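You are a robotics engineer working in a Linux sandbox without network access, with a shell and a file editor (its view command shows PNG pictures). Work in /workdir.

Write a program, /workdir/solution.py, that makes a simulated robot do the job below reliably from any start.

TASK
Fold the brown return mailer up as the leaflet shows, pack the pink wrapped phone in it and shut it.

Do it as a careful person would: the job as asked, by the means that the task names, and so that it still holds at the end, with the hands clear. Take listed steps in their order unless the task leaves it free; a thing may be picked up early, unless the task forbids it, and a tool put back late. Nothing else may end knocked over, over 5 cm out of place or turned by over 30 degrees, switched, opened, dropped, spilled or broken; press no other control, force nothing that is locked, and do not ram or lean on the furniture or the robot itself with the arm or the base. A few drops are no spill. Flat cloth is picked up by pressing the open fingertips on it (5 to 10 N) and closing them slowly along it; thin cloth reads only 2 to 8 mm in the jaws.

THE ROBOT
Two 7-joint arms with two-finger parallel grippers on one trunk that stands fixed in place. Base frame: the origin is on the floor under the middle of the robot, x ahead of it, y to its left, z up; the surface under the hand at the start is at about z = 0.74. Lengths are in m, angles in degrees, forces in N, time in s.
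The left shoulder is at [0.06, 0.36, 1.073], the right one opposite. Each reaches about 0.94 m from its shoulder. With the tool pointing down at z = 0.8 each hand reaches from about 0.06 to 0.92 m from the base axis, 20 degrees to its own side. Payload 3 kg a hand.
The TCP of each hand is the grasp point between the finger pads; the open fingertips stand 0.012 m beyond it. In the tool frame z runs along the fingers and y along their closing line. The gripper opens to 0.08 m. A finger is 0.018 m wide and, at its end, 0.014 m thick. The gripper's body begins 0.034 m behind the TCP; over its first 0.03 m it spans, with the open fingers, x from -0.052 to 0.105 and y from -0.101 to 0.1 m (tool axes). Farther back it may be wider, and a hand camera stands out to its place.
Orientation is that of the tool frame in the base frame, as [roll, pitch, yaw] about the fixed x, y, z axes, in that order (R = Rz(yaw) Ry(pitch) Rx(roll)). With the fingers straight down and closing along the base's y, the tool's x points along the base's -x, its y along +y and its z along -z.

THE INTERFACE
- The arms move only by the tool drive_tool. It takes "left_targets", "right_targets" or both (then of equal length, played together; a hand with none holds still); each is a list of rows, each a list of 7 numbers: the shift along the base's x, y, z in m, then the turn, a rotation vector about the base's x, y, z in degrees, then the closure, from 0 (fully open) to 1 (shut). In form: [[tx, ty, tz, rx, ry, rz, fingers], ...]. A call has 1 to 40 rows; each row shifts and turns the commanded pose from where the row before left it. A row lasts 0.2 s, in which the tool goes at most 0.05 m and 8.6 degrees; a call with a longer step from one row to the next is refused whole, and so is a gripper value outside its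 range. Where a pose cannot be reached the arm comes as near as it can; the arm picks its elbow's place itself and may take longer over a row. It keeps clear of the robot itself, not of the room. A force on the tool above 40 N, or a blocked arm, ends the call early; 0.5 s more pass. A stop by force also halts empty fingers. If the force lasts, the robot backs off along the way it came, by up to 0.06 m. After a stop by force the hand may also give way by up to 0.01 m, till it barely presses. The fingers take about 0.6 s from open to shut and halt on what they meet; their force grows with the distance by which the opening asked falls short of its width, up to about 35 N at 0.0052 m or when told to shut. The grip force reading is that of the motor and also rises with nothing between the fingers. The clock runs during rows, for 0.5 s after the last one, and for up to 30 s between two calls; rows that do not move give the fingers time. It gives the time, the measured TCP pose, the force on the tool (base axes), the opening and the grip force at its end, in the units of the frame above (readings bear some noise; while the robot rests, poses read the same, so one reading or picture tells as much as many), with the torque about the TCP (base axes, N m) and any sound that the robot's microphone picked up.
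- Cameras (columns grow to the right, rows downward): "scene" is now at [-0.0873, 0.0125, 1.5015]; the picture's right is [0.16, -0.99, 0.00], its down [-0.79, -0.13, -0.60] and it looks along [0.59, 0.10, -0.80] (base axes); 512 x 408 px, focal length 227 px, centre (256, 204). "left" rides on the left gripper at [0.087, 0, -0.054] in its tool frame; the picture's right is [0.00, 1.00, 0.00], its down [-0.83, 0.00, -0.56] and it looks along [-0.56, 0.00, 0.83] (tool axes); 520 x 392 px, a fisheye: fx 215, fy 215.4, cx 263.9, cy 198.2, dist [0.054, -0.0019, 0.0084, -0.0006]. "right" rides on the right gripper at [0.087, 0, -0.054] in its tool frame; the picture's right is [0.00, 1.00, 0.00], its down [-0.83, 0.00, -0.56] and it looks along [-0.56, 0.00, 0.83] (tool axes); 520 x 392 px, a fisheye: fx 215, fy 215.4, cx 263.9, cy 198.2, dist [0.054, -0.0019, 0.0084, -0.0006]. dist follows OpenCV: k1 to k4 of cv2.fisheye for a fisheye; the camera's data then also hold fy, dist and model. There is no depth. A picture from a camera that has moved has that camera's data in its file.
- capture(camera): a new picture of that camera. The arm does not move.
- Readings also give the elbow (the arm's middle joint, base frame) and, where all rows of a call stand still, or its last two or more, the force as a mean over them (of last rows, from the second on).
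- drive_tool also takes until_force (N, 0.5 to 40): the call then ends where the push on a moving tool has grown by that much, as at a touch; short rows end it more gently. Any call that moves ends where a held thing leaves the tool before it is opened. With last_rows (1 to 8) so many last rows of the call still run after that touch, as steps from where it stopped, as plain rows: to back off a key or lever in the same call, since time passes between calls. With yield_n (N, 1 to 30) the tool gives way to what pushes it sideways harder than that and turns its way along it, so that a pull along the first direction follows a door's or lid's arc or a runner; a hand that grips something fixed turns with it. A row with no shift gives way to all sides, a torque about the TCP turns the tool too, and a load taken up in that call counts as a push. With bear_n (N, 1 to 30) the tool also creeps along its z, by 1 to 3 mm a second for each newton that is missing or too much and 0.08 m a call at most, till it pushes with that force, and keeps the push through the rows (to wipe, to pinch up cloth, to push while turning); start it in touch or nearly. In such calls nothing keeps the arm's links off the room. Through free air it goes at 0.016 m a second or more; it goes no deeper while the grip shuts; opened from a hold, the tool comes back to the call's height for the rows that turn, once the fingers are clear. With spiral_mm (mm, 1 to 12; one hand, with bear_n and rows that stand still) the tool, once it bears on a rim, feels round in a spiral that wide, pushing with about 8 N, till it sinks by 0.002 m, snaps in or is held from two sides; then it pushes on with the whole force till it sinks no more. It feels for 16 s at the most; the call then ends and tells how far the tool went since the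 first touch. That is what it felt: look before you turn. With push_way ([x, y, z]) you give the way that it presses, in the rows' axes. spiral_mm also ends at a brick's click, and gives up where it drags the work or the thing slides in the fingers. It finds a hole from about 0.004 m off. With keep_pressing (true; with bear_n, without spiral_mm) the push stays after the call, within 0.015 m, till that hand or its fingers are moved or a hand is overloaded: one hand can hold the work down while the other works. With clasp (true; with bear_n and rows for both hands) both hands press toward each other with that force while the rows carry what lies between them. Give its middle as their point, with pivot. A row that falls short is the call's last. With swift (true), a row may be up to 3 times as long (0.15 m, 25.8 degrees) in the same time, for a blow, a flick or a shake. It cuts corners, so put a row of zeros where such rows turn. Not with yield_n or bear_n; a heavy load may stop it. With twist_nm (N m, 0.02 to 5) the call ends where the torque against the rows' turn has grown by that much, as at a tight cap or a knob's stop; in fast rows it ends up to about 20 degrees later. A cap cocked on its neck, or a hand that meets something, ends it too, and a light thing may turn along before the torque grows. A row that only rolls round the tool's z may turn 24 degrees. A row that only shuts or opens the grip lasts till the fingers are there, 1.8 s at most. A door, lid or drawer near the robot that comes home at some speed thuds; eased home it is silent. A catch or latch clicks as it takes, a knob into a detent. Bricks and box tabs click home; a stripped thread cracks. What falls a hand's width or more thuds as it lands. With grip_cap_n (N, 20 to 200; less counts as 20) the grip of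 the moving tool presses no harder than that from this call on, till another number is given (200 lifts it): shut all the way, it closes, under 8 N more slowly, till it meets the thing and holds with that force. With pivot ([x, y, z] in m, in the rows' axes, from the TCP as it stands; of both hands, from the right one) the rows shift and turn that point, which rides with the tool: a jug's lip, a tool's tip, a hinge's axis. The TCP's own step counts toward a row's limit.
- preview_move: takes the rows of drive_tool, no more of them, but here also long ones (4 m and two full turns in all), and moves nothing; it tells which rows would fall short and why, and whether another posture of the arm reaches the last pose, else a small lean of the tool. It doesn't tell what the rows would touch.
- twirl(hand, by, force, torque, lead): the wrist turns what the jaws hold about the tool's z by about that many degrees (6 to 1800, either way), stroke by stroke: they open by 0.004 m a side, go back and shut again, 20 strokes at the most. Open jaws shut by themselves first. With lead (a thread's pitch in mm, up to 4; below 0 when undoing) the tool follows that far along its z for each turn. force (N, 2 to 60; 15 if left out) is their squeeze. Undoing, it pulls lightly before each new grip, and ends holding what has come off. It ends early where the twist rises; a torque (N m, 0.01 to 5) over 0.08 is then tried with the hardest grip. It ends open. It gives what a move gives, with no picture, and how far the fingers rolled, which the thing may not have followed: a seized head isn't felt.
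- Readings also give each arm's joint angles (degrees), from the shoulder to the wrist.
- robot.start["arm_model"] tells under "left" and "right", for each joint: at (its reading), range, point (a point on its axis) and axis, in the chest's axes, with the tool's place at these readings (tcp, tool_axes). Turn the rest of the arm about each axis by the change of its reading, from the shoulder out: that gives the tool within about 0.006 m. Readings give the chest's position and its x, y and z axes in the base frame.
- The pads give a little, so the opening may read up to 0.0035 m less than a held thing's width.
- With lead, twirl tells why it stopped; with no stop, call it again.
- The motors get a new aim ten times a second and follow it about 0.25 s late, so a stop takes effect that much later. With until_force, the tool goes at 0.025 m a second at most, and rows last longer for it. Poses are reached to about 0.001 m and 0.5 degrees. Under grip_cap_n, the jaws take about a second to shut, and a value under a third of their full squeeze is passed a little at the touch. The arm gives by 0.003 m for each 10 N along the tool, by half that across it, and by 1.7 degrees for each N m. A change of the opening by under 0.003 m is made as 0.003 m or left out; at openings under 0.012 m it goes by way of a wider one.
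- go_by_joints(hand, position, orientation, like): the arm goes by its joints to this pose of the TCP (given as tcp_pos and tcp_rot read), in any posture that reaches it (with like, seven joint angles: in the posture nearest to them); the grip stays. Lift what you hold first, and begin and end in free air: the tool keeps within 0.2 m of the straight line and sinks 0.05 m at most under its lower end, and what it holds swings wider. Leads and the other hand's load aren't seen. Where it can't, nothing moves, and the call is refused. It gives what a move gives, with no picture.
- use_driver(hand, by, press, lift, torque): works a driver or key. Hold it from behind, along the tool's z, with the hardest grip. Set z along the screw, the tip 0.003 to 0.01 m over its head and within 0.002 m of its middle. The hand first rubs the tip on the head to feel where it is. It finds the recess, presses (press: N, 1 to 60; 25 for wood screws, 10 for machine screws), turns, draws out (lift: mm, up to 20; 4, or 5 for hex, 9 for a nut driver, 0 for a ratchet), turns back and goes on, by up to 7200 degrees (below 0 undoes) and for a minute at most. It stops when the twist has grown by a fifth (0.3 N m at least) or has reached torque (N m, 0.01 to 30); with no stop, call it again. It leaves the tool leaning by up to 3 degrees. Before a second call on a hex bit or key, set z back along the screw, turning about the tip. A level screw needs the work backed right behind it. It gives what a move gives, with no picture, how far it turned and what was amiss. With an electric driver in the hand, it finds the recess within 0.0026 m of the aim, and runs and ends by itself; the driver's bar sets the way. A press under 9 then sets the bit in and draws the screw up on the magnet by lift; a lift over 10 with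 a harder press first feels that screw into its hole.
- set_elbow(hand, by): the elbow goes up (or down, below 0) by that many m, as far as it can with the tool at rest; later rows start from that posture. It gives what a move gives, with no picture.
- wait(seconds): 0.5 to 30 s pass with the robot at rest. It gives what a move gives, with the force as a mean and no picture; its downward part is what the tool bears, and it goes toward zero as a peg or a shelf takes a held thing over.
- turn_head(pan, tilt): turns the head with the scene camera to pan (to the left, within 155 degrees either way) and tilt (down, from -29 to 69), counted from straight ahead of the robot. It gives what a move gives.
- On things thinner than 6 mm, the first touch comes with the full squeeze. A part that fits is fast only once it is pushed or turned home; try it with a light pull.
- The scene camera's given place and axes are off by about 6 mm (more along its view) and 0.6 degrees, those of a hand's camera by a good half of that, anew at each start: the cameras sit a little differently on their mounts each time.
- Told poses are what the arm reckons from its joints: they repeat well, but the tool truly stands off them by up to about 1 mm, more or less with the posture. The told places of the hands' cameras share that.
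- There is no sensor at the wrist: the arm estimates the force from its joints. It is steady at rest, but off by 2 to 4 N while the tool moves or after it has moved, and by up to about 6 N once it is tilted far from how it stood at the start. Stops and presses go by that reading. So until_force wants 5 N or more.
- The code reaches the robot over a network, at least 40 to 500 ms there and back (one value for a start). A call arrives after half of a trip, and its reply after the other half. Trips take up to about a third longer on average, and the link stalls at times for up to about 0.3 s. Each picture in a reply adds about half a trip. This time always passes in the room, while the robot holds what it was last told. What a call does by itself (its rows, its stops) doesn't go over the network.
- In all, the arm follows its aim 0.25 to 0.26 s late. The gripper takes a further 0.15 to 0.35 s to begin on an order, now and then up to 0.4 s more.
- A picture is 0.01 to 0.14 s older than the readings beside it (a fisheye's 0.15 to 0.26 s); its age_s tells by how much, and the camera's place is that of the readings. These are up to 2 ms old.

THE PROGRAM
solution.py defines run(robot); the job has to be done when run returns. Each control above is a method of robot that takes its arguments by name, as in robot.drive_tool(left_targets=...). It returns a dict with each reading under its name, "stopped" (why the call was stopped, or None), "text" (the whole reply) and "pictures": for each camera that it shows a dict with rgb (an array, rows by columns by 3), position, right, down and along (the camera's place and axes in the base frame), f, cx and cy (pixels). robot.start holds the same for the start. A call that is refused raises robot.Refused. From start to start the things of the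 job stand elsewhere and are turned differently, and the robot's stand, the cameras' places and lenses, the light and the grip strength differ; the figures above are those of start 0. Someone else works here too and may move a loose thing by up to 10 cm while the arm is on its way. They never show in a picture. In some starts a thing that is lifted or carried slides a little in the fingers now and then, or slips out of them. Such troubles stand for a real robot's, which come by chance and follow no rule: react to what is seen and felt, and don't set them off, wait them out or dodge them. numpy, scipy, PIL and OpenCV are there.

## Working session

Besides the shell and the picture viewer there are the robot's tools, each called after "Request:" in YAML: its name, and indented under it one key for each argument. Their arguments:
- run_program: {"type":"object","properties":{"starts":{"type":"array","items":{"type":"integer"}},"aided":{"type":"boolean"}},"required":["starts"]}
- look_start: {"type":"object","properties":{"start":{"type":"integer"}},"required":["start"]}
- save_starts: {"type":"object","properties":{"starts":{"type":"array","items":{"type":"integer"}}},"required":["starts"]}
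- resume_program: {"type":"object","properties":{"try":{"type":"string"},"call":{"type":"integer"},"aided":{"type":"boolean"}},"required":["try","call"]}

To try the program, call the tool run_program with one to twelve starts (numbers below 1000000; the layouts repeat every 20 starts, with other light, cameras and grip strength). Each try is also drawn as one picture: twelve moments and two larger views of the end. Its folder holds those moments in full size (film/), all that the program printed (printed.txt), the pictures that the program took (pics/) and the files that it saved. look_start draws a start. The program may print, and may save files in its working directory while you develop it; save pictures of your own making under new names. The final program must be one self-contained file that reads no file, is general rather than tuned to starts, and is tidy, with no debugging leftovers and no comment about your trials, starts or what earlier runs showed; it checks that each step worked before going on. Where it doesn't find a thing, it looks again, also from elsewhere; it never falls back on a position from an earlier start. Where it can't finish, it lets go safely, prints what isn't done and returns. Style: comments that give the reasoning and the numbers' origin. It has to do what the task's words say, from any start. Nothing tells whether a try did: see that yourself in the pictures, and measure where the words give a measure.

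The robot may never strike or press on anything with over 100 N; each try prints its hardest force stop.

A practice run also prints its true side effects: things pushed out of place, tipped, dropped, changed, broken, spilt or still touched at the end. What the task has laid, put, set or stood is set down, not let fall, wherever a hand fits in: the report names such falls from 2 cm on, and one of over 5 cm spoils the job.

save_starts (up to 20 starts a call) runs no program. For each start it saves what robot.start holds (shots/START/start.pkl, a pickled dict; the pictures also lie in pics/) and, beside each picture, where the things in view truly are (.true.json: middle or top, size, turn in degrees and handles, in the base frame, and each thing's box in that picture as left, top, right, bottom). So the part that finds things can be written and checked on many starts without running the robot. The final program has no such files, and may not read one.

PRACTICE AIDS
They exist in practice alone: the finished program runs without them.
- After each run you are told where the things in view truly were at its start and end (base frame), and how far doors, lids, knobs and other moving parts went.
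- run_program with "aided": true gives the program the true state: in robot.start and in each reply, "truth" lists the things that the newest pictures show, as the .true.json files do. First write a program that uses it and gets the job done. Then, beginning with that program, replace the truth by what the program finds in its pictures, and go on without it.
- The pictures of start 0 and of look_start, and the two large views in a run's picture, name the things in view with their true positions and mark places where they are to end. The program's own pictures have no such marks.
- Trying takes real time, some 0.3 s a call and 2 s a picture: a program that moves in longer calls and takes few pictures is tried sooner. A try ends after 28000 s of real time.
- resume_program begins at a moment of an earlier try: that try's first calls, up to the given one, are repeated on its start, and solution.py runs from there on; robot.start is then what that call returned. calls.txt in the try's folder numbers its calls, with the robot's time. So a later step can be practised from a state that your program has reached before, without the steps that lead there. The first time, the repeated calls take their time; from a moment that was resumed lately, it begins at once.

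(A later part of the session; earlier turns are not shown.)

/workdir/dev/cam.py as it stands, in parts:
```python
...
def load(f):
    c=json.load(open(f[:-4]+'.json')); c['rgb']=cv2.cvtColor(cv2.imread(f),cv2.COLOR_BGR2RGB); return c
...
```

```bash
cd /workdir; for f in e44 e50 e51 e52 e53 e54 e56; do echo "### $f"; cat dev/$f.py; done; echo; cat dev/cam.py; cat dev/fk.py; cat tmp/lg.py
```

```text
### e44
def run(robot):
    b=Bot(robot); b.cap('left'); b.setbox(); b.rep('start')
    Bk=[-30,51.5]; u=Yv
    def S(ths,rs=None):
        return sweep(Bk,u,183,ths,[np.interp(a,[10,30,90,135,160],[26,45,48,24,15]) for a in ths],[183-r for r in rs] if rs else [np.interp(a,[10,45,85,135,160],[9,9,14,90,95]) for a in ths],w=70,cam=1)
    b.go(left=S([128,131,134,136,137,138],[96,84,72,60,48,36]),right=lift(b,Rr,60,(-40,0,0))); b.rep('slid')
    press_wall(b,L,Bk,u,150)
    b.go(left=S([148,142,136,130,124,118,112,106,100,94,88,82],[36,38,42,48,56,66,78,92,108,126,146,165])+[off(S([80])[0],u*20+Z*30)]); b.rep('back'); b.cap('scene'); b.rep()
### e50
def run(robot):
    b=Bot(robot); b.cap('left'); b.setbox(); b.g[Rr]=1; s=-1; W=L
    P=lambda z,w:(np.array([s*90.2,0,z+12.4]),toolR(-Z,-Yv),G(w))
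    for w in (11.5,11,10.5,10,9.5,10,10.5):
        b.go(**{W:[P(12,16)]},still=1)
        b.go(**{W:[P(12,w),P(12,w),P(12,w),P(10,w),P(8,w)]},still=1); print(w,b.last[W+'_gripper_width'],b.last[W+'_grasp_force'],b.last['t']); angs(b); ra(b,'L')
### e51
def run(robot):
    b=Bot(robot); b.cap('left'); b.setbox(); b.g[Rr]=1; s=-1; W=L; H=Rr
    b.go(**{W:[(None,None,G(26))]},still=2)
    b.go(**{W:[(b.cur(W)[0]+Z*56,None,None,10)]})
    P=lambda z:(np.array([s*95,-8,z+12.4]),toolR(-Z,-Yv),1)
    b.go(**{W:[P(62)]},still=3); b.go(**{W:[(*P(50),6),(*P(42),2)]},still=1); b.rep('ridge'); ra(b,'L')
    b.go(**{W:[P(70)],H:[(None,None,G(40))]},still=2)
    p,R,g=frontpinch(-1,70,33,44)
    b.go(left=[off(P(120),[-30,-30,0]),(p+Z*70,R,g)],right=lift(b,H,70)+[(b.cur(H)[0]+[120,-20,130],)])
    b.go(left=[(p+Z*35,),(p,None,None,12),(p,None,1)],still=2); b.rep('held'); jt(b)
    b.cap('scene'); ph=b.truth()['pink wrapped phone']; c=b.B.T@(np.array(ph['centre'])*1000-b.o); a=ph['yaw']-b.yaw
    d=Rz(a)@Xv
    if d@[1,-1,0]<0: d=-d
    Rp=toolR(-Z,d); q=np.array([c[0],c[1],10+12.4])
    b.go(right=[(q+Z*110,Rp,0),(q+Z*30,),(q,None,None,12),(q,None,1)],still=2); b.rep('grip'); jt(b)
    Rq=toolR(-Z,Xv); t=np.array([4,0,13+12.4])
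    b.go(right=[(q+Z*20,None,None,8),(q+Z*90,),(t+[150,-60,75],Rq),(t+[0,-60,60],)]); b.rep('front'); jt(b)
    for w in ([0,-40,58],[0,-20,56],[0,0,55],[0,0,40],[0,0,25],[0,0,12],[0,0,5],[0,0,0]):
        b.go(right=[(t+w,None,None,8)]); b.cap('scene') if w[2]==55 else 0; b.rep(str(w))
    b.cap('left')
    b.go(right=[(None,None,G(62))],still=2); b.rep('open')
    b.go(right=[(t+Z*30,None,None,8),(t+Z*55,None,None,10),(t+[0,-60,70],None,None,15),(t+[120,-80,120],)]); b.cap('scene'); b.rep('out')
    print(b.truth().get('pink wrapped phone'))
### e52
def run(robot):
    b=Bot(robot); b.cap('left'); b.setbox(); s=-1; W=L; H=Rr
    p,R,g=frontpinch(-1,56,32,44,28)
    b.go(left=[(np.array([-125,-38,132]),),(p+Z*70,R,g)],right=lift(b,H,70)+[(b.cur(H)[0]+[120,-20,130],)])
    b.go(left=[(p+Z*35,),(p,None,None,12),(p,None,1)],still=2); b.rep('held'); jt(b)
    c=b.B.T@(np.array([650,-125,751])-b.o); a=176-b.yaw
    d=Rz(a)@Xv
    if d@[1,-1,0]<0: d=-d
    Rp=toolR(-Z,d); q=np.array([c[0],c[1],10+12.4])
    b.go(right=[(q+Z*110,Rp,0),(q+Z*30,),(q,None,None,12),(q,None,1)],still=2); b.cap('right'); b.rep('grip'); jt(b)
    Rq=toolR(-Z,Xv); t=np.array([6,0,13+12.4])
    b.go(right=[(q+Z*20,None,None,8),(q+Z*90,),(t+[150,-60,75],Rq),(t+[0,-60,60],)]); b.cap('left'); b.rep('front'); jt(b)
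    for w in ([0,-40,58],[0,-20,56],[0,0,55],[0,0,40],[0,0,25],[0,0,12],[0,0,5],[0,0,0]):
        b.go(right=[(t+w,None,None,8)]); b.cap('right') if w[2]==55 else 0; b.rep(str(w))
    b.cap('right')
    b.go(right=[(None,None,G(62))],still=2); b.rep('open')
    b.go(right=[(t+Z*30,None,None,8),(t+Z*55,None,None,10),(t+[0,-60,70],None,None,15),(t+[120,-80,120],)]); b.cap('scene'); b.rep('out')
    print(b.truth().get('pink wrapped phone'))
### e53
def run(robot):
    b=Bot(robot); b.cap('scene'); b.setbox(); b.g[L]=1; lam=angs(b)['lid']
    s=-1
    b.go(right=[(np.array([200,-80,200]),)])
    drag(b,L,[420,35],-90); b.setbox()
    b.go(left=[(None,None,G(36))],still=2)
    c=b.cur(L); b.go(left=[(c[0]-c[1][:,2]*45,None,None,15),(c[0]+[-150,-10,110],)])
    b.go(right=[(np.array([40,20,250]),toppinch(s,60)[1]),onlid(lam,toppinch(s,60,50))]); jt(b)
    b.go(right=[(*onlid(lam,toppinch(s,60,0)),12),onlid(lam,toppinch(s,0,0))],still=2); b.cap('scene'); b.rep('top')
    b.go(right=[onlid(a,toppinch(s,0,-0.5)) for a in np.linspace(lam,0,8)[1:]]); b.rep('upright')
    wing(b,s); wingoff(b,s); b.cap('scene'); b.rep()
### e54
def run(robot):
    b=Bot(robot); b.cap('scene'); b.setbox(); b.g[Rr]=1
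    s=1
    b.go(right=[(None,None,G(60))],still=3)
    c=b.cur(Rr)[0]; b.go(right=[(c+Z*60,),(np.array([230,0,230]),)]); b.cap('scene'); b.rep('free'); b.setbox(); lam=angs(b)['lid']
    b.joints(L,[-120,40,260],toppinch(s,60)[1],[10,10,20,140,-30,48,-38])
    b.go(left=[(np.array([20,40,240]),toppinch(s,60)[1],G(60)),onlid(lam,toppinch(s,60,50))]); jt(b)
    b.go(left=[(*onlid(lam,toppinch(s,60,0)),12),onlid(lam,toppinch(s,0,0))],still=2); b.cap('scene'); b.rep('top')
    b.go(left=[onlid(a,toppinch(s,0,-0.5)) for a in np.linspace(lam,0,5)[1:]]); b.rep('upright')
    wing(b,s,0)
    b.go(left=[(None,None,G(40))],still=2); b.go(left=[toppinch(s,50,50)]); b.cap('scene'); b.rep('free')
    tuck(b,s); wingoff(b,s); b.cap('scene'); b.rep()
### e56
def run(robot):
    b=Bot(robot); b.cap('scene'); b.setbox(); lam=angs(b)['lid']
    h0=hook(30,5,0); q0=pulltuck(lam,gap=10)
    b.go(left=[(np.array([-160,80,280]),),off(h0,[-260,60,130])],right=[(np.array([200,-60,220]),)]); jt(b)
    b.joints(Rr,*off(q0,[60,-60,70])[:2],[30,20,20,150,-20,60,40]); b.go(right=[off(q0,[0,0,40]),(*q0,10)]); jt(b); b.cap('right'); b.rep('ready')
    for grp in ((lam,lam+4,lam+8,0),(5,10,15,20),(25,30,35,40),(45,50,55,60)):
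        b.go(right=[(*pulltuck(a),8) for a in grp]); b.rep('l%d'%grp[-1])
    b.go(left=[off(h0,[-60,50,70]),off(h0,[0,30,40]),off(h0,[0,4,6]),(*h0,3)]); b.rep('hook'); jt(b)
    b.o=b.o+b.B@[0,5,0]
    b.cap('right')
    T=lambda be,r=29,th=30:tuckpush(*ontuck(th,be,r),28)
    b.go(right=[off(pulltuck(60),[0,-12,8]),T(45,32)],left=[(*hook(30,0,-1.5),2)]); b.rep('over')
    for grp in ((55,65,75),(85,95),(102,108,112)):
        b.go(right=[T(a) for a in grp]); b.rep('t%d'%grp[-1])
    for th,y,z in ((26,-39,61),(22,-41,58),(18,-44,57),(15,-46.5,57)):
        b.go(left=[(*hook(th,0,-2),2)],right=[(*tuckpush(y,z,28),2)]); b.rep('th%d'%th)
    b.cap('right')
    b.go(right=[(*tuckpush(-60,60,28),5),tuckpush(-120,100)]); b.rep('away')
    for a,t,w in ((10,28,62),(5,20,66),(0,12,72)):
        b.go(left=[(*hook(a,0,-2.5,t,w),3)]); b.rep('l%d'%a)
    b.go(left=[(*hook(0,0,-4.5,12,72),2)]); b.rep('home'); b.cap('right')
    b.go(left=[(*hook(0,3,10,12,72),3),hook(0,3,100,12,72)]); b.rep('free'); b.last=b.r.wait(seconds=10); b.cap('scene'); b.rep('end')

import numpy as np, cv2, json
def load(f):
    c=json.load(open(f[:-4]+'.json')); c['rgb']=cv2.cvtColor(cv2.imread(f),cv2.COLOR_BGR2RGB); return c
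def project(c,P):
    P=np.asarray(P,float); d=P-np.asarray(c['position'])
    x=d@np.asarray(c['right']); y=d@np.asarray(c['down']); z=d@np.asarray(c['along'])
    if c.get('model')=='fisheye':
        r=np.hypot(x,y); th=np.arctan2(r,z); k=c['dist']; t2=th*th
        td=th*(1+t2*(k[0]+t2*(k[1]+t2*(k[2]+t2*k[3])))); s=td/np.maximum(r,1e-9)
        return np.stack([c['f']*x*s+c['cx'],c['fy']*y*s+c['cy']],-1)
    return np.stack([c['f']*x/z+c['cx'],c['f']*y/z+c['cy']],-1)
def ortho(c,o,yaw,xr,yr,res,z):
    a=np.radians(yaw); ex=np.array([np.cos(a),np.sin(a),0]); ey=np.array([-np.sin(a),np.cos(a),0])
    X,Y=np.meshgrid(np.arange(xr[0],xr[1],res),np.arange(yr[1],yr[0],-res))
    P=np.array([o[0],o[1],z])+X[...,None]*ex+Y[...,None]*ey
    uv=project(c,P).astype(np.float32)
    return cv2.remap(c['rgb'],uv[...,0],uv[...,1],cv2.INTER_CUBIC)
import pickle, numpy as np
from scipy.spatial.transform import Rotation as Rot
np.set_printoptions(precision=3,suppress=True,linewidth=200)
S=pickle.load(open('/workdir/shots/16/start.pkl','rb'))
AM=S['arm_model']; CH=np.array([0,0,1.073])
def fk(h,q):
    m=AM[h]; R=np.eye(3); t=np.zeros(3); P=[];A=[]
    for i in range(7):
        p=R@m['point'][i]+t; a=R@m['axis'][i]; P.append(p); A.append(a)
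        D=Rot.from_rotvec(a*np.radians(q[i]-m['at'][i])).as_matrix(); R=D@R; t=D@(t-p)+p
    return np.array(P)+CH,np.array(A),R@m['tcp']+t+CH,R@np.array(m['tool_axes']).T
if __name__=='__main__':
    for h in AM: print(h,AM[h]['axis'],AM[h]['tcp'],AM[h]['tool_axes'])
    for h,q in (('left',[-6.6, 25.0, -0.6, 140.4, 43.6, 21.4, -137.5]),('right',[50.3, 60.6, 4.3, 69.6, -9.1, 54.5, 57.4])):
        P,A,t,R=fk(h,q); print(h); print(np.hstack([P,A])); print(t); print(R)
def ik(h,p,R,q0,fix=None,it=60):
    q=np.array(q0,float)
    for _ in range(it):
        P,A,t,Rc=fk(h,q); e=np.r_[p-t,Rot.from_matrix(R@Rc.T).as_rotvec()*0.3]
        J=np.vstack([np.cross(A,t-P).T,A.T*0.3])
        if fix is not None: J[:,fix]=0
        dq=J.T@np.linalg.solve(J@J.T+1e-5*np.eye(6),e); q+=np.degrees(dq*min(1,0.3/max(1e-9,abs(dq).max())))
        if np.linalg.norm(e)<1e-5: break
    return q,np.linalg.norm(e)
import json,sys,numpy as np
from scipy.spatial.transform import Rotation as Rot
import glob
run=glob.glob('/workdir/runs/%03d_*'%int(sys.argv[1]))[0]
for i,l in enumerate(open(run+'/log.jsonl')):
    d=json.loads(l); T={t['name']:t for t in d.get('truth',[])}; m=T.get('brown return mailer',{})
    f=lambda k,s=1:','.join('%.0f'%(x*s) for x in d[k])
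    print(i,d['t'],'L',f('left_tcp_pos',1000),'F',f('left_ft_force'),'R',f('right_tcp_pos',1000),'F',f('right_ft_force'),m.get('centre'),m.get('yaw'),m.get('tilt'))
```

```bash
cd /workdir; cat shots/17/pics/*scene.true.json | python3 -c "
import json,sys
d=json.load(sys.stdin)
for t in d['things']: print(t)
"; ls shots/17/pics; cat shots/17/pics/000_scene.json; ls runs | tail -40; for f in e41 e42 e43 e45 e46 e47 e48 e49; do echo "### $f"; cat dev/$f.py; done
```

```text
{'name': 'brown return mailer', 'centre': [0.426, 0.065, 0.741], 'size': [0.186, 0.103, 0.003], 'yaw': -17.0, 'tilt': 0, 'foot_top_z': [0.74, 0.743], 'box': [216, 195, 252, 235]}
{'name': 'pink wrapped phone', 'centre': [0.539, -0.114, 0.751], 'size': [0.126, 0.056, 0.022], 'yaw': 156.0, 'tilt': 0, 'foot_top_z': [0.74, 0.762], 'box': [265, 178, 284, 202]}
{'name': 'brown return mailer inside', 'top': [0.427, 0.068, 0.743], 'size': [0.142, 0.076], 'yaw': -17.0}
{'name': 'red front shell', 'centre': [0.564, -0.318, 0.751], 'size': [0.05, 0.112, 0.012], 'yaw': -90.0, 'tilt': 0, 'foot_top_z': [0.745, 0.756], 'box': [310, 175, 326, 195]}
{'name': 'white keypad', 'centre': [0.424, -0.318, 0.756], 'size': [0.035, 0.046, 0.005], 'yaw': -90.0, 'tilt': 0, 'foot_top_z': [0.753, 0.758], 'box': [320, 204, 330, 214]}
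{'name': 'brown return mailer right front ear', 'centre': [0.512, -0.038, 0.741], 'handles': [[0.53, -0.039, 0.741]], 'moves': 'turns', 'axis': [-0.29, -0.96, 0.0], 'pivot': [0.49, -0.033, 0.741], 'now': -0.0, 'shut_open': [90.0, 0.0], 'box': [253, 192, 262, 201]}
{'name': 'green keypad board', 'centre': [0.564, -0.403, 0.754], 'size': [0.045, 0.107, 0.002], 'yaw': -90.0, 'tilt': 0, 'foot_top_z': [0.753, 0.755], 'box': [329, 175, 344, 193]}
{'name': 'small display', 'centre': [0.424, -0.403, 0.755], 'size': [0.036, 0.042, 0.004], 'yaw': -90.0, 'tilt': 0, 'foot_top_z': [0.753, 0.756], 'box': [339, 204, 350, 213]}
{'name': 'large parts board', 'centre': [0.507, -0.403, 0.746], 'size': [0.257, 0.255, 0.013], 'yaw': -90.0, 'tilt': 0, 'foot_top_z': [0.74, 0.753], 'box': [306, 173, 377, 220]}
{'name': 'brown return mailer front wall', 'centre': [0.405, -0.006, 0.741], 'moves': 'turns', 'axis': [-0.96, 0.29, 0.0], 'pivot': [0.411, 0.015, 0.741], 'now': 0.0, 'shut_open': [90.0, 0.0], 'box': [240, 200, 262, 237]}
{'name': 'brown return mailer tuck flap', 'centre': [0.49, 0.27, 0.741], 'handles': [[0.493, 0.281, 0.741]], 'moves': 'turns', 'axis': [0.96, -0.29, 0.0], 'pivot': [0.484, 0.252, 0.741], 'now': -0.0, 'shut_open': [90.0, 0.0], 'box': [178, 190, 199, 219]}
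{'name': 'brown return mailer right inner wall', 'centre': [0.586, 0.016, 0.741], 'handles': [[0.6, 0.011, 0.741]], 'moves': 'turns', 'axis': [-0.29, -0.96, 0.0], 'pivot': [0.565, 0.022, 0.741], 'now': 0.0, 'shut_open': [90.0, 0.0], 'box': [235, 180, 256, 190]}
{'name': 'brown return mailer right wall top', 'centre': [0.562, 0.023, 0.741], 'moves': 'turns', 'axis': [-0.29, -0.96, 0.0], 'pivot': [0.559, 0.024, 0.741], 'now': 0.0, 'shut_open': [90.0, 0.0]}
{'name': 'brown return mailer lid', 'centre': [0.469, 0.205, 0.741], 'moves': 'turns', 'axis': [0.96, -0.29, 0.0], 'pivot': [0.455, 0.157, 0.741], 'now': -0.0, 'shut_open': [90.0, 0.0], 'box': [184, 190, 220, 225]}
{'name': 'brown return mailer right outer wall', 'centre': [0.537, 0.03, 0.741], 'moves': 'turns', 'axis': [-0.29, -0.96, 0.0], 'pivot': [0.516, 0.037, 0.741], 'now': -0.0, 'shut_open': [90.0, 0.0], 'box': [230, 187, 255, 199]}
{'name': 'brown return mailer left lid wing', 'centre': [0.376, 0.235, 0.741], 'handles': [[0.368, 0.249, 0.741]], 'moves': 'turns', 'axis': [0.29, 0.96, 0.0], 'pivot': [0.39, 0.227, 0.741], 'now': 0.0, 'shut_open': [90.0, 0.0], 'box': [184, 220, 205, 230]}
000_left.json
000_left.png
000_left.true.json
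000_right.json
000_right.png
000_right.true.json
000_scene.json
000_scene.png
000_scene.true.json
{"position": [-0.0884, -0.0038, 1.4992], "right": [-0.0493, -0.9988, 0.0], "down": [-0.8155, 0.0402, -0.5774], "along": [0.5767, -0.0284, -0.8165], "f": 215.2, "cx": 256.0, "cy": 204.0, "age_s": 0.119}045_start17
046_start17
047_start17
048_start17
049_start17
050_start17
051_start17
052_start17
053_start17
054_start17
055_start17
056_start17
057_start17
058_start17
059_start17
060_start17
061_start17
062_start17
063_start17
064_start17
065_start17
066_start17
067_start17
068_start17
069_start17
070_start17
071_start17
072_start17
073_start17
074_start17
075_start17
076_start17
077_start17
078_start17
079_start17
080_start17
081_start17
082_start17
083_start17
084_start2
### e41
def run(robot):
    b=Bot(robot); b.cap('left'); b.setbox()
    E=lambda f,a,c:earpose(-1,f,a,c,81); W=L
    def st(tag): print(tag,b.last['t'],{k:round(v,1) for k,v in angs(b).items() if k in('Lfear','fwall','Rfear','bwall')})
    st('start')
    for T in (0,10,30,60,120):
        b.go(**{W:[(*E(-1,-11,46),10)]})
        for k in range(0,T,30): b.last=robot.wait(seconds=min(30,T-k))
        st('held %d'%T)
        b.go(**{W:[(*E(-1,40,46),12)]}); st('  set')
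    for k in range(3): b.last=robot.wait(seconds=30); st('rest')
### e42
def run(robot):
    b=Bot(robot); b.cap('right'); b.setbox(); b.rep('start')
    W=Rr; s=1
    def P(z,t,w,x=90.0,y=0):
        R=toolR(-Z*cosd(t)+Yv*sind(t),-Yv)
        return (np.array([s*x,y,z])-R@[9,0,12.4],R,G(w))
    b.go(right=[(None,None,G(13))],still=1); b.rep('13')
    b.go(right=[(*P(20,12,13),4)]); b.rep('tilt')
    for z in (14,11,9,7.5,6,4.5):
        b.go(right=[(*P(z,12,13),2)],still=1); b.rep('z%g'%z); print({k:round(v) for k,v in b.ang.items() if k[0]=='R' or 'wall' in k})
    b.cap(W)
    b.go(right=[(None,None,G(9))],still=2); b.rep('shut')
    b.go(right=[(None,None,G(20))],still=2); b.rep('open')
    b.go(right=[(*P(30,12,20),4)]); b.cap(W); b.rep('up'); print({k:round(v) for k,v in b.ang.items()})
### e43
def run(robot):
    b=Bot(robot); b.cap('right'); b.setbox(); b.rep('start')
    F=[-22,-50.4]; u=-Yv
    for U,z in ((-27,22),(-28,19),(-28.5,16),(-29,13),(-29,10),(-29,8)):
        b.go(right=[(*side(F,u,U,z,16,70),2)],still=1); b.rep('z%d'%z,(Rr,))
        if b.F(Rr)[2]>28: break
    for k in range(2):
        b.last=robot.wait(seconds=10); b.rep('held',(Rr,))
    T=lambda a:np.interp(a,[22,60,100,140,172],[26,35,35,22,6])
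    S=lambda ths:sweep(F,u,44,ths,[T(a) for a in ths],[np.interp(a,[22,45,130,172],[7,6,11,11]) for a in ths],w=70,cam=1)
    b.go(right=S(list(range(150,69,-6)))+[off(S([70])[0],u*20+Z*40)]); b.rep('back'); b.cap('right'); b.rep()
### e45
def run(robot):
    b=Bot(robot); b.cap('scene'); b.setbox(); b.rep('start'); b.ang.update(bwall=88,lid=0.7,tuck=1)
    turn(b,[480,110],-90)
    ears(b,1); b.setbox(); ears(b,-1); b.setbox()
    b.go(left=[(np.array([-160,-40,170]),b.B.T@toolR(-Z,[-1,0,0]))],right=[(np.array([240,0,170]),b.B.T@toolR(-Z,[-1,0,0]))])
    ears2(b,1); b.setbox(); ears2(b,-1); b.setbox()
    floatside(b,1); tap(b,1)
### e46
def run(robot):
    b=Bot(robot); b.cap('scene'); b.setbox(); jt(b)
    b.joints(L,[-150,-50,170],pinchpose(1,48)[1],[10,10,20,140,-30,48,-38]); jt(b)
    floatside(b,1); jt(b); tap(b,1); jt(b); rollover(b,1)
### e47
def run(robot):
    b=Bot(robot); b.cap('right'); b.setbox(); b.g[L]=1; s=1; W=Rr
    for w in (26,21,17,13,10,7):
        b.go(right=[(*wpose(s,95.3-w,18,w=w,corner='pad'),3)],still=2); b.rep('w%d'%w); print('    ',[l for l in b.last['text'].split('\n') if 'sound' in l or 'click' in l or 'heard' in l])
    b.cap(W)
    b.go(**{W:[(None,None,G(30))]},still=2); b.rep('open'); print(b.last['text'])
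    print({k:round(v) for k,v in b.ang.items() if k[0]=='R' or 'wall' in k})
### e48
def ra(b,S='R'): print('     ',{k:round(v,1) for k,v in b.ang.items() if k[0]==S and k[1:] in('out','top','inn') or 'wall' in k})
def run(robot):
    b=Bot(robot); b.cap('right'); b.setbox(); b.g[L]=1; s=1; W=Rr
    b.go(right=[(b.cur(W)[0]+Z*45,None,None,10)]); b.rep('up'); ra(b)
    R=toolR(-Z,-Yv); P=lambda z:(np.array([95,0,z+12.4]),R,1)
    b.go(right=[P(62)],still=4)
    for z in (50,48,46.5,45,43.5,42):
        b.go(right=[(*P(z),3)],still=1); b.rep('z%g'%z,(W,)); ra(b)
    b.go(right=[P(80)]); b.cap(W); b.rep('up'); ra(b)
    b.go(left=[(None,None,G(40))],still=2); b.rep('free'); ra(b)
### e49
def run(robot):
    b=Bot(robot); b.cap('right'); b.setbox()
    b.go(right=[(np.array([170,-20,150]),)],left=lift(b,L,70)+[(np.array([-200,-40,150]),)]); jt(b)
    floatside(b,-1); jt(b); rollover(b,-1); jt(b); b.cap('scene'); b.rep()
```

```bash
cd /workdir; cat tmp/m.py; cat tmp/o.py; cat tmp/col.py; python3 tmp/m.py tmp/a.png 2 1.5 0 shots/17/pics/000_scene.png shots/15/pics/000_scene.png shots/5/pics/000_scene.png shots/13/pics/000_scene.png; for r in 066 067 071 072 073 074; do echo $r; ls runs/${r}_start17/pics | grep png | tr '\n' ' '; echo; done
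```

```text
import sys, cv2, numpy as np
# usage: m.py out cols scale rot files...
out,cols,sc,rot=sys.argv[1],int(sys.argv[2]),float(sys.argv[3]),int(sys.argv[4])
ims=[]
for f in sys.argv[5:]:
    im=cv2.imread(f)
    if rot: im=cv2.rotate(im,cv2.ROTATE_180)
    im=cv2.resize(im,None,fx=sc,fy=sc,interpolation=cv2.INTER_CUBIC if sc>1 else cv2.INTER_AREA)
    cv2.putText(im,f.split('/')[-1][:-4],(3,14),0,0.5,(0,255,255),1)
    ims.append(im)
H=max(i.shape[0] for i in ims); W=max(i.shape[1] for i in ims)
ims=[cv2.copyMakeBorder(i,0,H-i.shape[0],0,W-i.shape[1],0) for i in ims]
while len(ims)%cols: ims.append(np.zeros_like(ims[0]))
cv2.imwrite(out,np.vstack([np.hstack(ims[r:r+cols]) for r in range(0,len(ims),cols)]))
import sys; sys.path.insert(0,'dev')
from cam import *
ims=[]
for s in map(int,sys.argv[1:]):
    c=load(f'shots/{s}/pics/000_scene.png')
    im=ortho(c,(0,0),-90,(-0.65,0.45),(0.05,0.95),0.0035,0.7403)[...,::-1].copy()
    for x in np.arange(0.2,0.9,0.1): cv2.line(im,(0,int((0.95-x)/0.0035)),(8,int((0.95-x)/0.0035)),(0,0,255),1)
    cv2.line(im,(int(.65/.0035),245),(int(.65/.0035),257),(0,0,255),1)
    cv2.putText(im,str(s),(12,14),0,0.5,(0,255,255),1); ims.append(im)
cv2.imwrite('tmp/a.png',np.vstack([np.hstack(ims[i:i+4]) for i in range(0,len(ims),4)]))
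import sys,pickle,json; sys.path.insert(0,'dev')
from cam import *
np.set_printoptions(precision=2,suppress=True,linewidth=200)
def truth(n):
    T={}
    for c in ['scene','left','right']:
        for t in json.load(open(f'/workdir/shots/{n}/pics/000_{c}.true.json'))['things']: T[t['name']]=t
    return T
if __name__=='__main__':
  for cam in ('scene','left'):
   for n in range(20):
    c=load(f'shots/{n}/pics/000_{cam}.png'); T=truth(n); im=c['rgb'].astype(float)
    lg=np.log(im+8); A=np.dstack([lg[...,0]-lg[...,2],lg[...,1]-(lg[...,0]+lg[...,2])/2,lg.mean(2)])
    def samp(t,pts,z):
        a=np.radians(t['yaw']); R=np.array([[np.cos(a),-np.sin(a)],[np.sin(a),np.cos(a)]])
        P=np.column_stack([np.array(pts)/1000@R.T+t['centre'][:2],np.full(len(pts),z)]); uv=project(c,P).round().astype(int)
        ok=(uv[:,0]>=0)&(uv[:,0]<im.shape[1])&(uv[:,1]>=0)&(uv[:,1]<im.shape[0])
        return np.median(A[uv[ok,1],uv[ok,0]],0) if ok.any() else np.zeros(3)
    m=T['brown return mailer']
    card=samp(m,[(x,y) for x in(-60,0,60) for y in(-40,0,60,120,180)],0.743)
    blue=np.median(A[(A[...,0]<-0.35)],0)
    pk=A[(A[...,1]<-0.1)&(A[...,0]>0.0)&(A[...,2]>4.5)]
    print(cam,n,'blue',blue,'card',card,'d',card-blue,'pink',len(pk),np.median(pk,0) if len(pk) else '')
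066
039_left.png 050_scene.png 
067
052_scene.png 053_scene.png 058_left.png 078_scene.png 097_scene.png 100_right.png 108_scene.png 110_left.png 117_scene.png 
071
163_right.png 173_right.png 
072
177_right.png 181_left.png 190_left.png 194_left.png 198_left.png 210_left.png 218_scene.png 
073
213_left.png 
074
231_left.png 240_scene.png 
```

View /workdir/tmp/a.png

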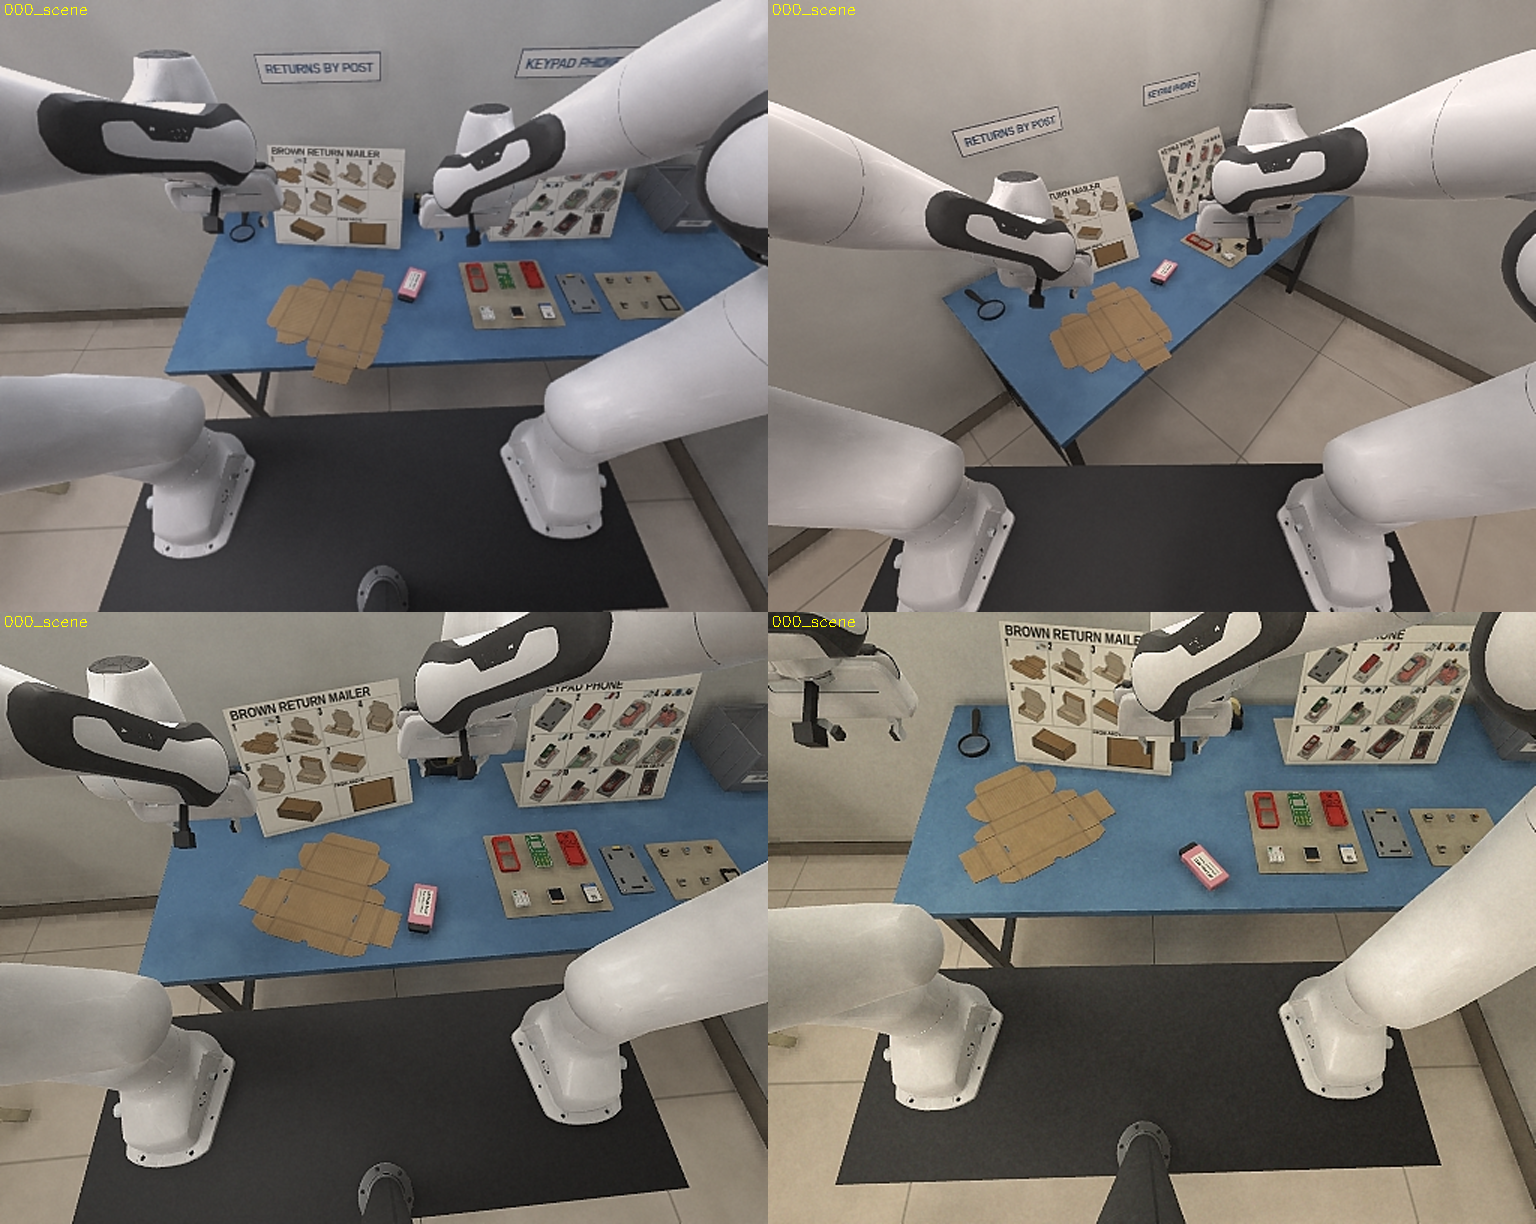

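```bash
cd /workdir; python3 tmp/m.py tmp/a.png 3 1 0 runs/067_start17/pics/058_left.png runs/067_start17/pics/100_right.png runs/072_start17/pics/177_right.png runs/072_start17/pics/181_left.png runs/074_start17/pics/231_left.png shots/17/pics/000_left.png; cat runs/067_start17/pics/058_left.json; cat dev/geo3.py | head -40
```

```text
{"position": [0.5371, 0.198, 1.0216], "right": [1.0, -0.008, -0.0001], "down": [-0.0065, -0.8293, 0.5589], "along": [-0.0046, -0.5589, -0.8293], "f": 215.0, "cx": 263.9, "cy": 198.2, "fy": 215.4, "dist": [0.054, -0.0019, 0.0084, -0.0006], "model": "fisheye", "age_s": 0.245}# ---- clearance model (mm) ----
def hand_boxes(w):
    h=w/2
    B=[('body',(-32,32,-102,102,-100,-44)),('body',(-22,22,-102,102,-44,-34)),('bbox',(-52,-26,-17,17,-83,-42)),
       ('cam',(30,105,-18,18,-80,-44)),('l7',(-46,46,-46,46,-160,-100)),('l6',(-55,55,-55,55,-270,-160))]
    for s in (1,-1):
        y=sorted((s*h,s*(h+14))); B.append(('tip',(-9,9,y[0],y[1],-6,12.4)))
        y=sorted((s*(h+4),s*(h+26))); B.append(('fing',(-10.5,10.5,y[0],y[1],-34,-6)))
    return B
def box_pts(b,st=7):
    ax=[np.linspace(b[2*i],b[2*i+1],max(2,int((b[2*i+1]-b[2*i])/st)+2)) for i in range(3)]
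    G=np.stack(np.meshgrid(*ax,indexing='ij'),-1); m=np.zeros(G.shape[:3],bool)
    m[[0,-1]]=True; m[:,[0,-1]]=True; m[:,:,[0,-1]]=True
    return G[m]
_HC={}
def hand_pts(w):
    k=round(w)
    if k not in _HC:
        P=[];N=[]
        for n,b in hand_boxes(k):
            p=box_pts(b,4 if n in('tip','fing') else 9)
            if n in('l7','l6'):
                r=np.hypot(p[:,0],p[:,1]); p[:,:2]*=np.minimum(1,b[1]/np.maximum(r,1e-6))[:,None]
            P.append(p); N+=[n]*len(p)
        _HC[k]=(np.vstack(P),np.array(N))
    return _HC[k]
def hand_sdf(Q,w):
    best=np.full(len(Q),1e9); nm=np.zeros(len(Q),int); B=hand_boxes(w)
    for i,(n,b) in enumerate(B):
        lo=np.array(b[::2],float); hi=np.array(b[1::2],float)
        d=np.maximum(lo-Q,Q-hi)
        if n in('l7','l6'): d=np.column_stack([np.hypot(Q[:,0],Q[:,1])-b[1],d[:,2]])
        s=np.linalg.norm(np.maximum(d,0),axis=1)+np.minimum(d.max(1),0)
        nm[s<best]=i; best=np.minimum(best,s)
    return best,[B[i][0] for i in nm]
def hand_gap(a,b):
    P,N=hand_pts(a[2]); Q=(a[0]+P@a[1].T-b[0])@b[1]
    d,nm=hand_sdf(Q,b[2]); i=d.argmin(); return d[i],N[i],nm[i]
def table_gap(a):
    P,N=hand_pts(a[2]); z=a[0][2]+P@a[1][2]; m=~np.isin(N,('tip',)); i=np.where(m)[0][z[m].argmin()]; return z[i],N[i]
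```

View /workdir/tmp/a.png

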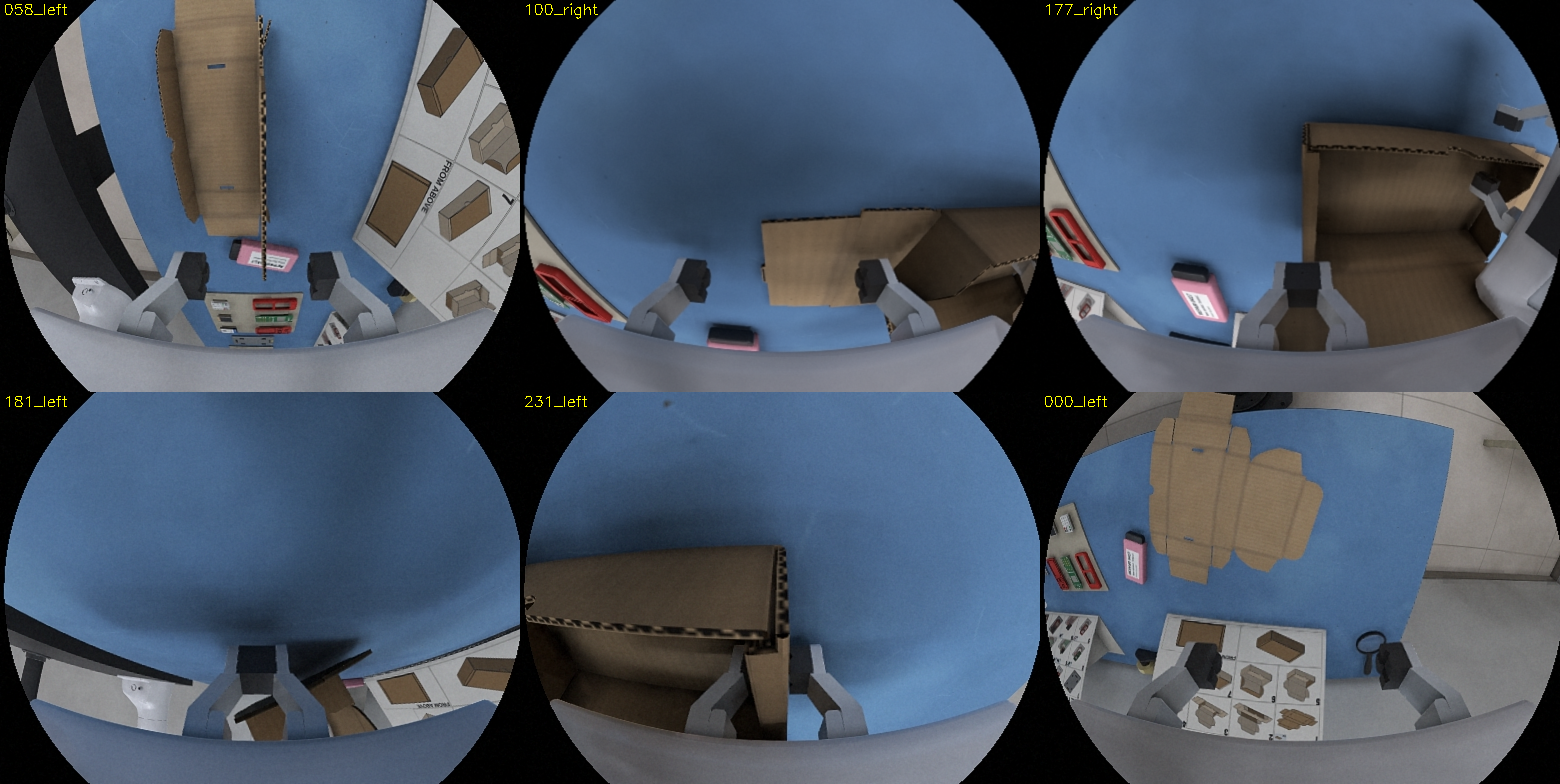

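```bash
cd /workdir; python3 - <<'E'
import pickle,numpy as np
np.set_printoptions(precision=2,suppress=True,linewidth=200)
for n in range(20):
    s=pickle.load(open(f'shots/{n}/start.pkl','rb'))
    print(n,np.array(s['left_tcp_pos']),np.round(s['left_tcp_rot']),np.array(s['right_tcp_pos']),np.round(s['right_tcp_rot']),s['head pan, tilt'],s['pictures']['scene']['f'],s['pictures']['left']['f'],s['pictures']['right']['f'])
print(s.keys()); print(s['pictures']['left'].keys()); print(s['text'])
print(s['arm_model'])
E
python3 tmp/o.py 0 1 2 3 4 5 6 7 8 9 10 11 12 13 14 15 16 17 18 19
```

```text
0 [0.55 0.36 1.04] [180.   0. 180.] [ 0.63 -0.14  1.03] [-180.    0.  180.] [9.2, 53.0] 227.2 215.0 215.0
1 [0.55 0.29 1.07] [-180.    0. -180.] [ 0.59 -0.22  1.07] [ 180.    0. -180.] [-7.6, 53.7] 264.1 215.0 215.0
2 [0.5  0.33 1.05] [-180.    0.  180.] [ 0.58 -0.12  1.05] [180.   0. 180.] [3.8, 66.3] 230.2 215.0 215.0
3 [0.56 0.32 1.03] [ 180.    0. -180.] [ 0.66 -0.13  0.98] [180.   0. 180.] [2.6, 54.5] 232.4 215.0 215.0
4 [0.47 0.33 1.05] [-180.    0. -180.] [ 0.62 -0.2   1.08] [180.   0. 180.] [3.8, 51.6] 191.8 215.0 215.0
5 [0.44 0.28 0.97] [ 180.    0. -180.] [ 0.5  -0.18  1.03] [-180.    0.  180.] [-4.9, 59.0] 251.0 215.0 215.0
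6 [0.59 0.35 1.06] [-180.    0.  180.] [ 0.67 -0.12  1.08] [-180.    0.  180.] [3.1, 56.9] 207.8 215.0 215.0
7 [0.54 0.31 0.98] [180.  -0. 180.] [ 0.59 -0.12  1.04] [180.   0. 180.] [4.7, 53.7] 240.3 215.0 215.0
8 [0.45 0.28 1.05] [-180.    0. -180.] [ 0.61 -0.16  1.07] [-180.    0. -180.] [2.6, 52.6] 222.8 215.0 215.0
9 [0.53 0.29 1.06] [-180.    0.  180.] [ 0.56 -0.19  1.06] [ 180.    0. -180.] [-11.8, 62.6] 252.6 215.0 215.0
10 [0.47 0.28 1.01] [180.   0. 180.] [ 0.58 -0.14  1.05] [ 180.    0. -180.] [-1.7, 56.7] 263.3 215.0 215.0
11 [0.5  0.13 1.06] [180.   0. 180.] [ 0.5  -0.27  0.98] [-180.    0. -180.] [-10.3, 54.8] 210.5 215.0 215.0
12 [0.57 0.2  0.99] [ 180.    0. -180.] [ 0.48 -0.18  1.01] [ 180.    0. -180.] [5.4, 54.5] 196.6 215.0 215.0
13 [0.44 0.42 1.07] [-180.    0.  180.] [ 0.52 -0.07  0.98] [-180.    0.  180.] [-1.5, 63.7] 254.1 215.0 215.0
14 [0.42 0.38 1.05] [-180.    0. -180.] [ 0.48 -0.05  1.02] [ 180.    0. -180.] [6.5, 55.6] 204.6 215.0 215.0
15 [0.47 0.22 0.98] [-180.    0. -180.] [ 0.52 -0.21  1.07] [-180.   -0.  180.] [0.6, 46.4] 214.0 215.0 215.0
16 [0.44 0.45 1.02] [ 180.    0. -180.] [ 0.54 -0.01  1.02] [ 180.    0. -180.] [19.8, 55.1] 237.6 215.0 215.0
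17 [0.46 0.27 1.07] [-180.    0.  180.] [ 0.51 -0.21  0.97] [-180.    0. -180.] [-2.8, 54.7] 215.2 215.0 215.0
18 [0.48 0.3  0.99] [-180.    0.  180.] [ 0.52 -0.14  1.07] [ 180.    0. -180.] [2.7, 47.2] 192.1 215.0 215.0
19 [0.49 0.28 1.03] [-180.    0. -180.] [ 0.65 -0.23  1.01] [180.   0. 180.] [-17.2, 65.9] 215.0 215.0 215.0
dict_keys(['stopped', 'text', 't', 'left_tcp_pos', 'left_tcp_rot', 'left_ft_force', 'left_wrist_torque', 'left_gripper_width', 'left_grasp_force', 'left_joint angles', 'left_elbow', 'right_tcp_pos', 'right_tcp_rot', 'right_ft_force', 'right_wrist_torque', 'right_gripper_width', 'right_grasp_force', 'right_joint angles', 'right_elbow', 'chest position', 'chest axes', 'head pan, tilt', 'pictures', 'arm_model'])
dict_keys(['position', 'right', 'down', 'along', 'f', 'cx', 'cy', 'fy', 'dist', 'model', 'age_s', 'rgb'])
t: 0.0
left_tcp_pos: [0.4949, 0.275, 1.032]
left_tcp_rot: [-180.0, 0.0, -179.9]
left_ft_force: [0.0, 0.0, 0.0]
left_wrist_torque: [0.0, 0.0, 0.0]
left_gripper_width: 0.0799
left_grasp_force: 0.1
left_joint angles: [4.8, -15.3, 6.1, 141.4, 2.0, 53.7, 9.5]
left_elbow: [0.0551, 0.3521, 1.3989]
right_tcp_pos: [0.651, -0.2347, 1.0123]
right_tcp_rot: [180.0, 0.0, 180.0]
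right_ft_force: [0.0, 0.0, 0.0]
right_wrist_torque: [0.0, 0.0, 0.0]
right_gripper_width: 0.0799
right_grasp_force: 0.1
right_joint angles: [7.4, 12.9, 4.8, 110.7, -1.3, 56.5, 12.8]
right_elbow: [0.2079, -0.334, 1.3629]
chest position: [-0.0, -0.0, 1.0731]
chest axes: [[1.0, 0.0004, 0.0], [-0.0004, 1.0, 0.0], [0.0, 0.0, 1.0]]
head pan, tilt: [-17.2, 65.9]
{'left': {'at': [4.83, -15.29, 6.08, 141.44, 1.99, 53.75, 9.55], 'range': [[-164.0, 164.0], [-99.0, 99.0], [-164.0, 164.0], [6.0, 174.0], [-164.0, 164.0], [-33.0, 179.0], [-209.0, 119.0]], 'point': [[0.06, 0.36, 0.0], [0.06, 0.36, 0.0], [-0.023, 0.367, 0.3048], [0.0551, 0.3516, 0.3264], [0.4082, 0.2895, 0.1661], [0.4082, 0.2895, 0.1661], [0.4951, 0.2749, 0.0591]], 'axis': [[0.0, 0.0, -1.0], [0.0842, 0.9965, 0.0], [0.2627, -0.0222, -0.9646], [0.1855, 0.9822, 0.0279], [-0.7957, 0.1335, 0.5908], [0.1654, 0.9862, -0.0001], [-0.0006, 0.0002, 1.0]], 'slides': [False, False, False, False, False, False, False], 'tcp': [0.4951, 0.2749, -0.0409], 'tool_axes': [[-1.0, -0.0005, -0.0006], [-0.0005, 1.0, -0.0002], [0.0006, -0.0002, -1.0]]}, 'right': {'at': [7.42, 12.86, 4.79, 110.74, -1.29, 56.46, 12.81], 'range': [[-164.0, 164.0], [-99.0, 99.0], [-164.0, 164.0], [6.0, 174.0], [-164.0, 164.0], [-33.0, 179.0], [-209.0, 119.0]], 'point': [[0.06, -0.36, 0.0], [0.06, -0.36, 0.0], [0.1297, -0.3509, 0.3081], [0.2083, -0.3337, 0.2898], [0.5653, -0.2545, 0.1463], [0.5653, -0.2545, 0.1463], [0.6511, -0.235, 0.0393]], 'axis': [[0.0, 0.0, 1.0], [-0.1292, 0.9916, 0.0], [0.2207, 0.0288, 0.9749], [-0.2095, 0.9776, 0.0186], [0.8127, 0.1847, -0.5526], [-0.2218, 0.9751, -0.0002], [-0.0001, -0.0002, -1.0]], 'slides': [False, False, False, False, False, False, False], 'tcp': [0.651, -0.235, -0.0607], 'tool_axes': [[-1.0, 0.0, 0.0001], [0.0, 1.0, -0.0002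], [-0.0001, -0.0002, -1.0]]}}
```

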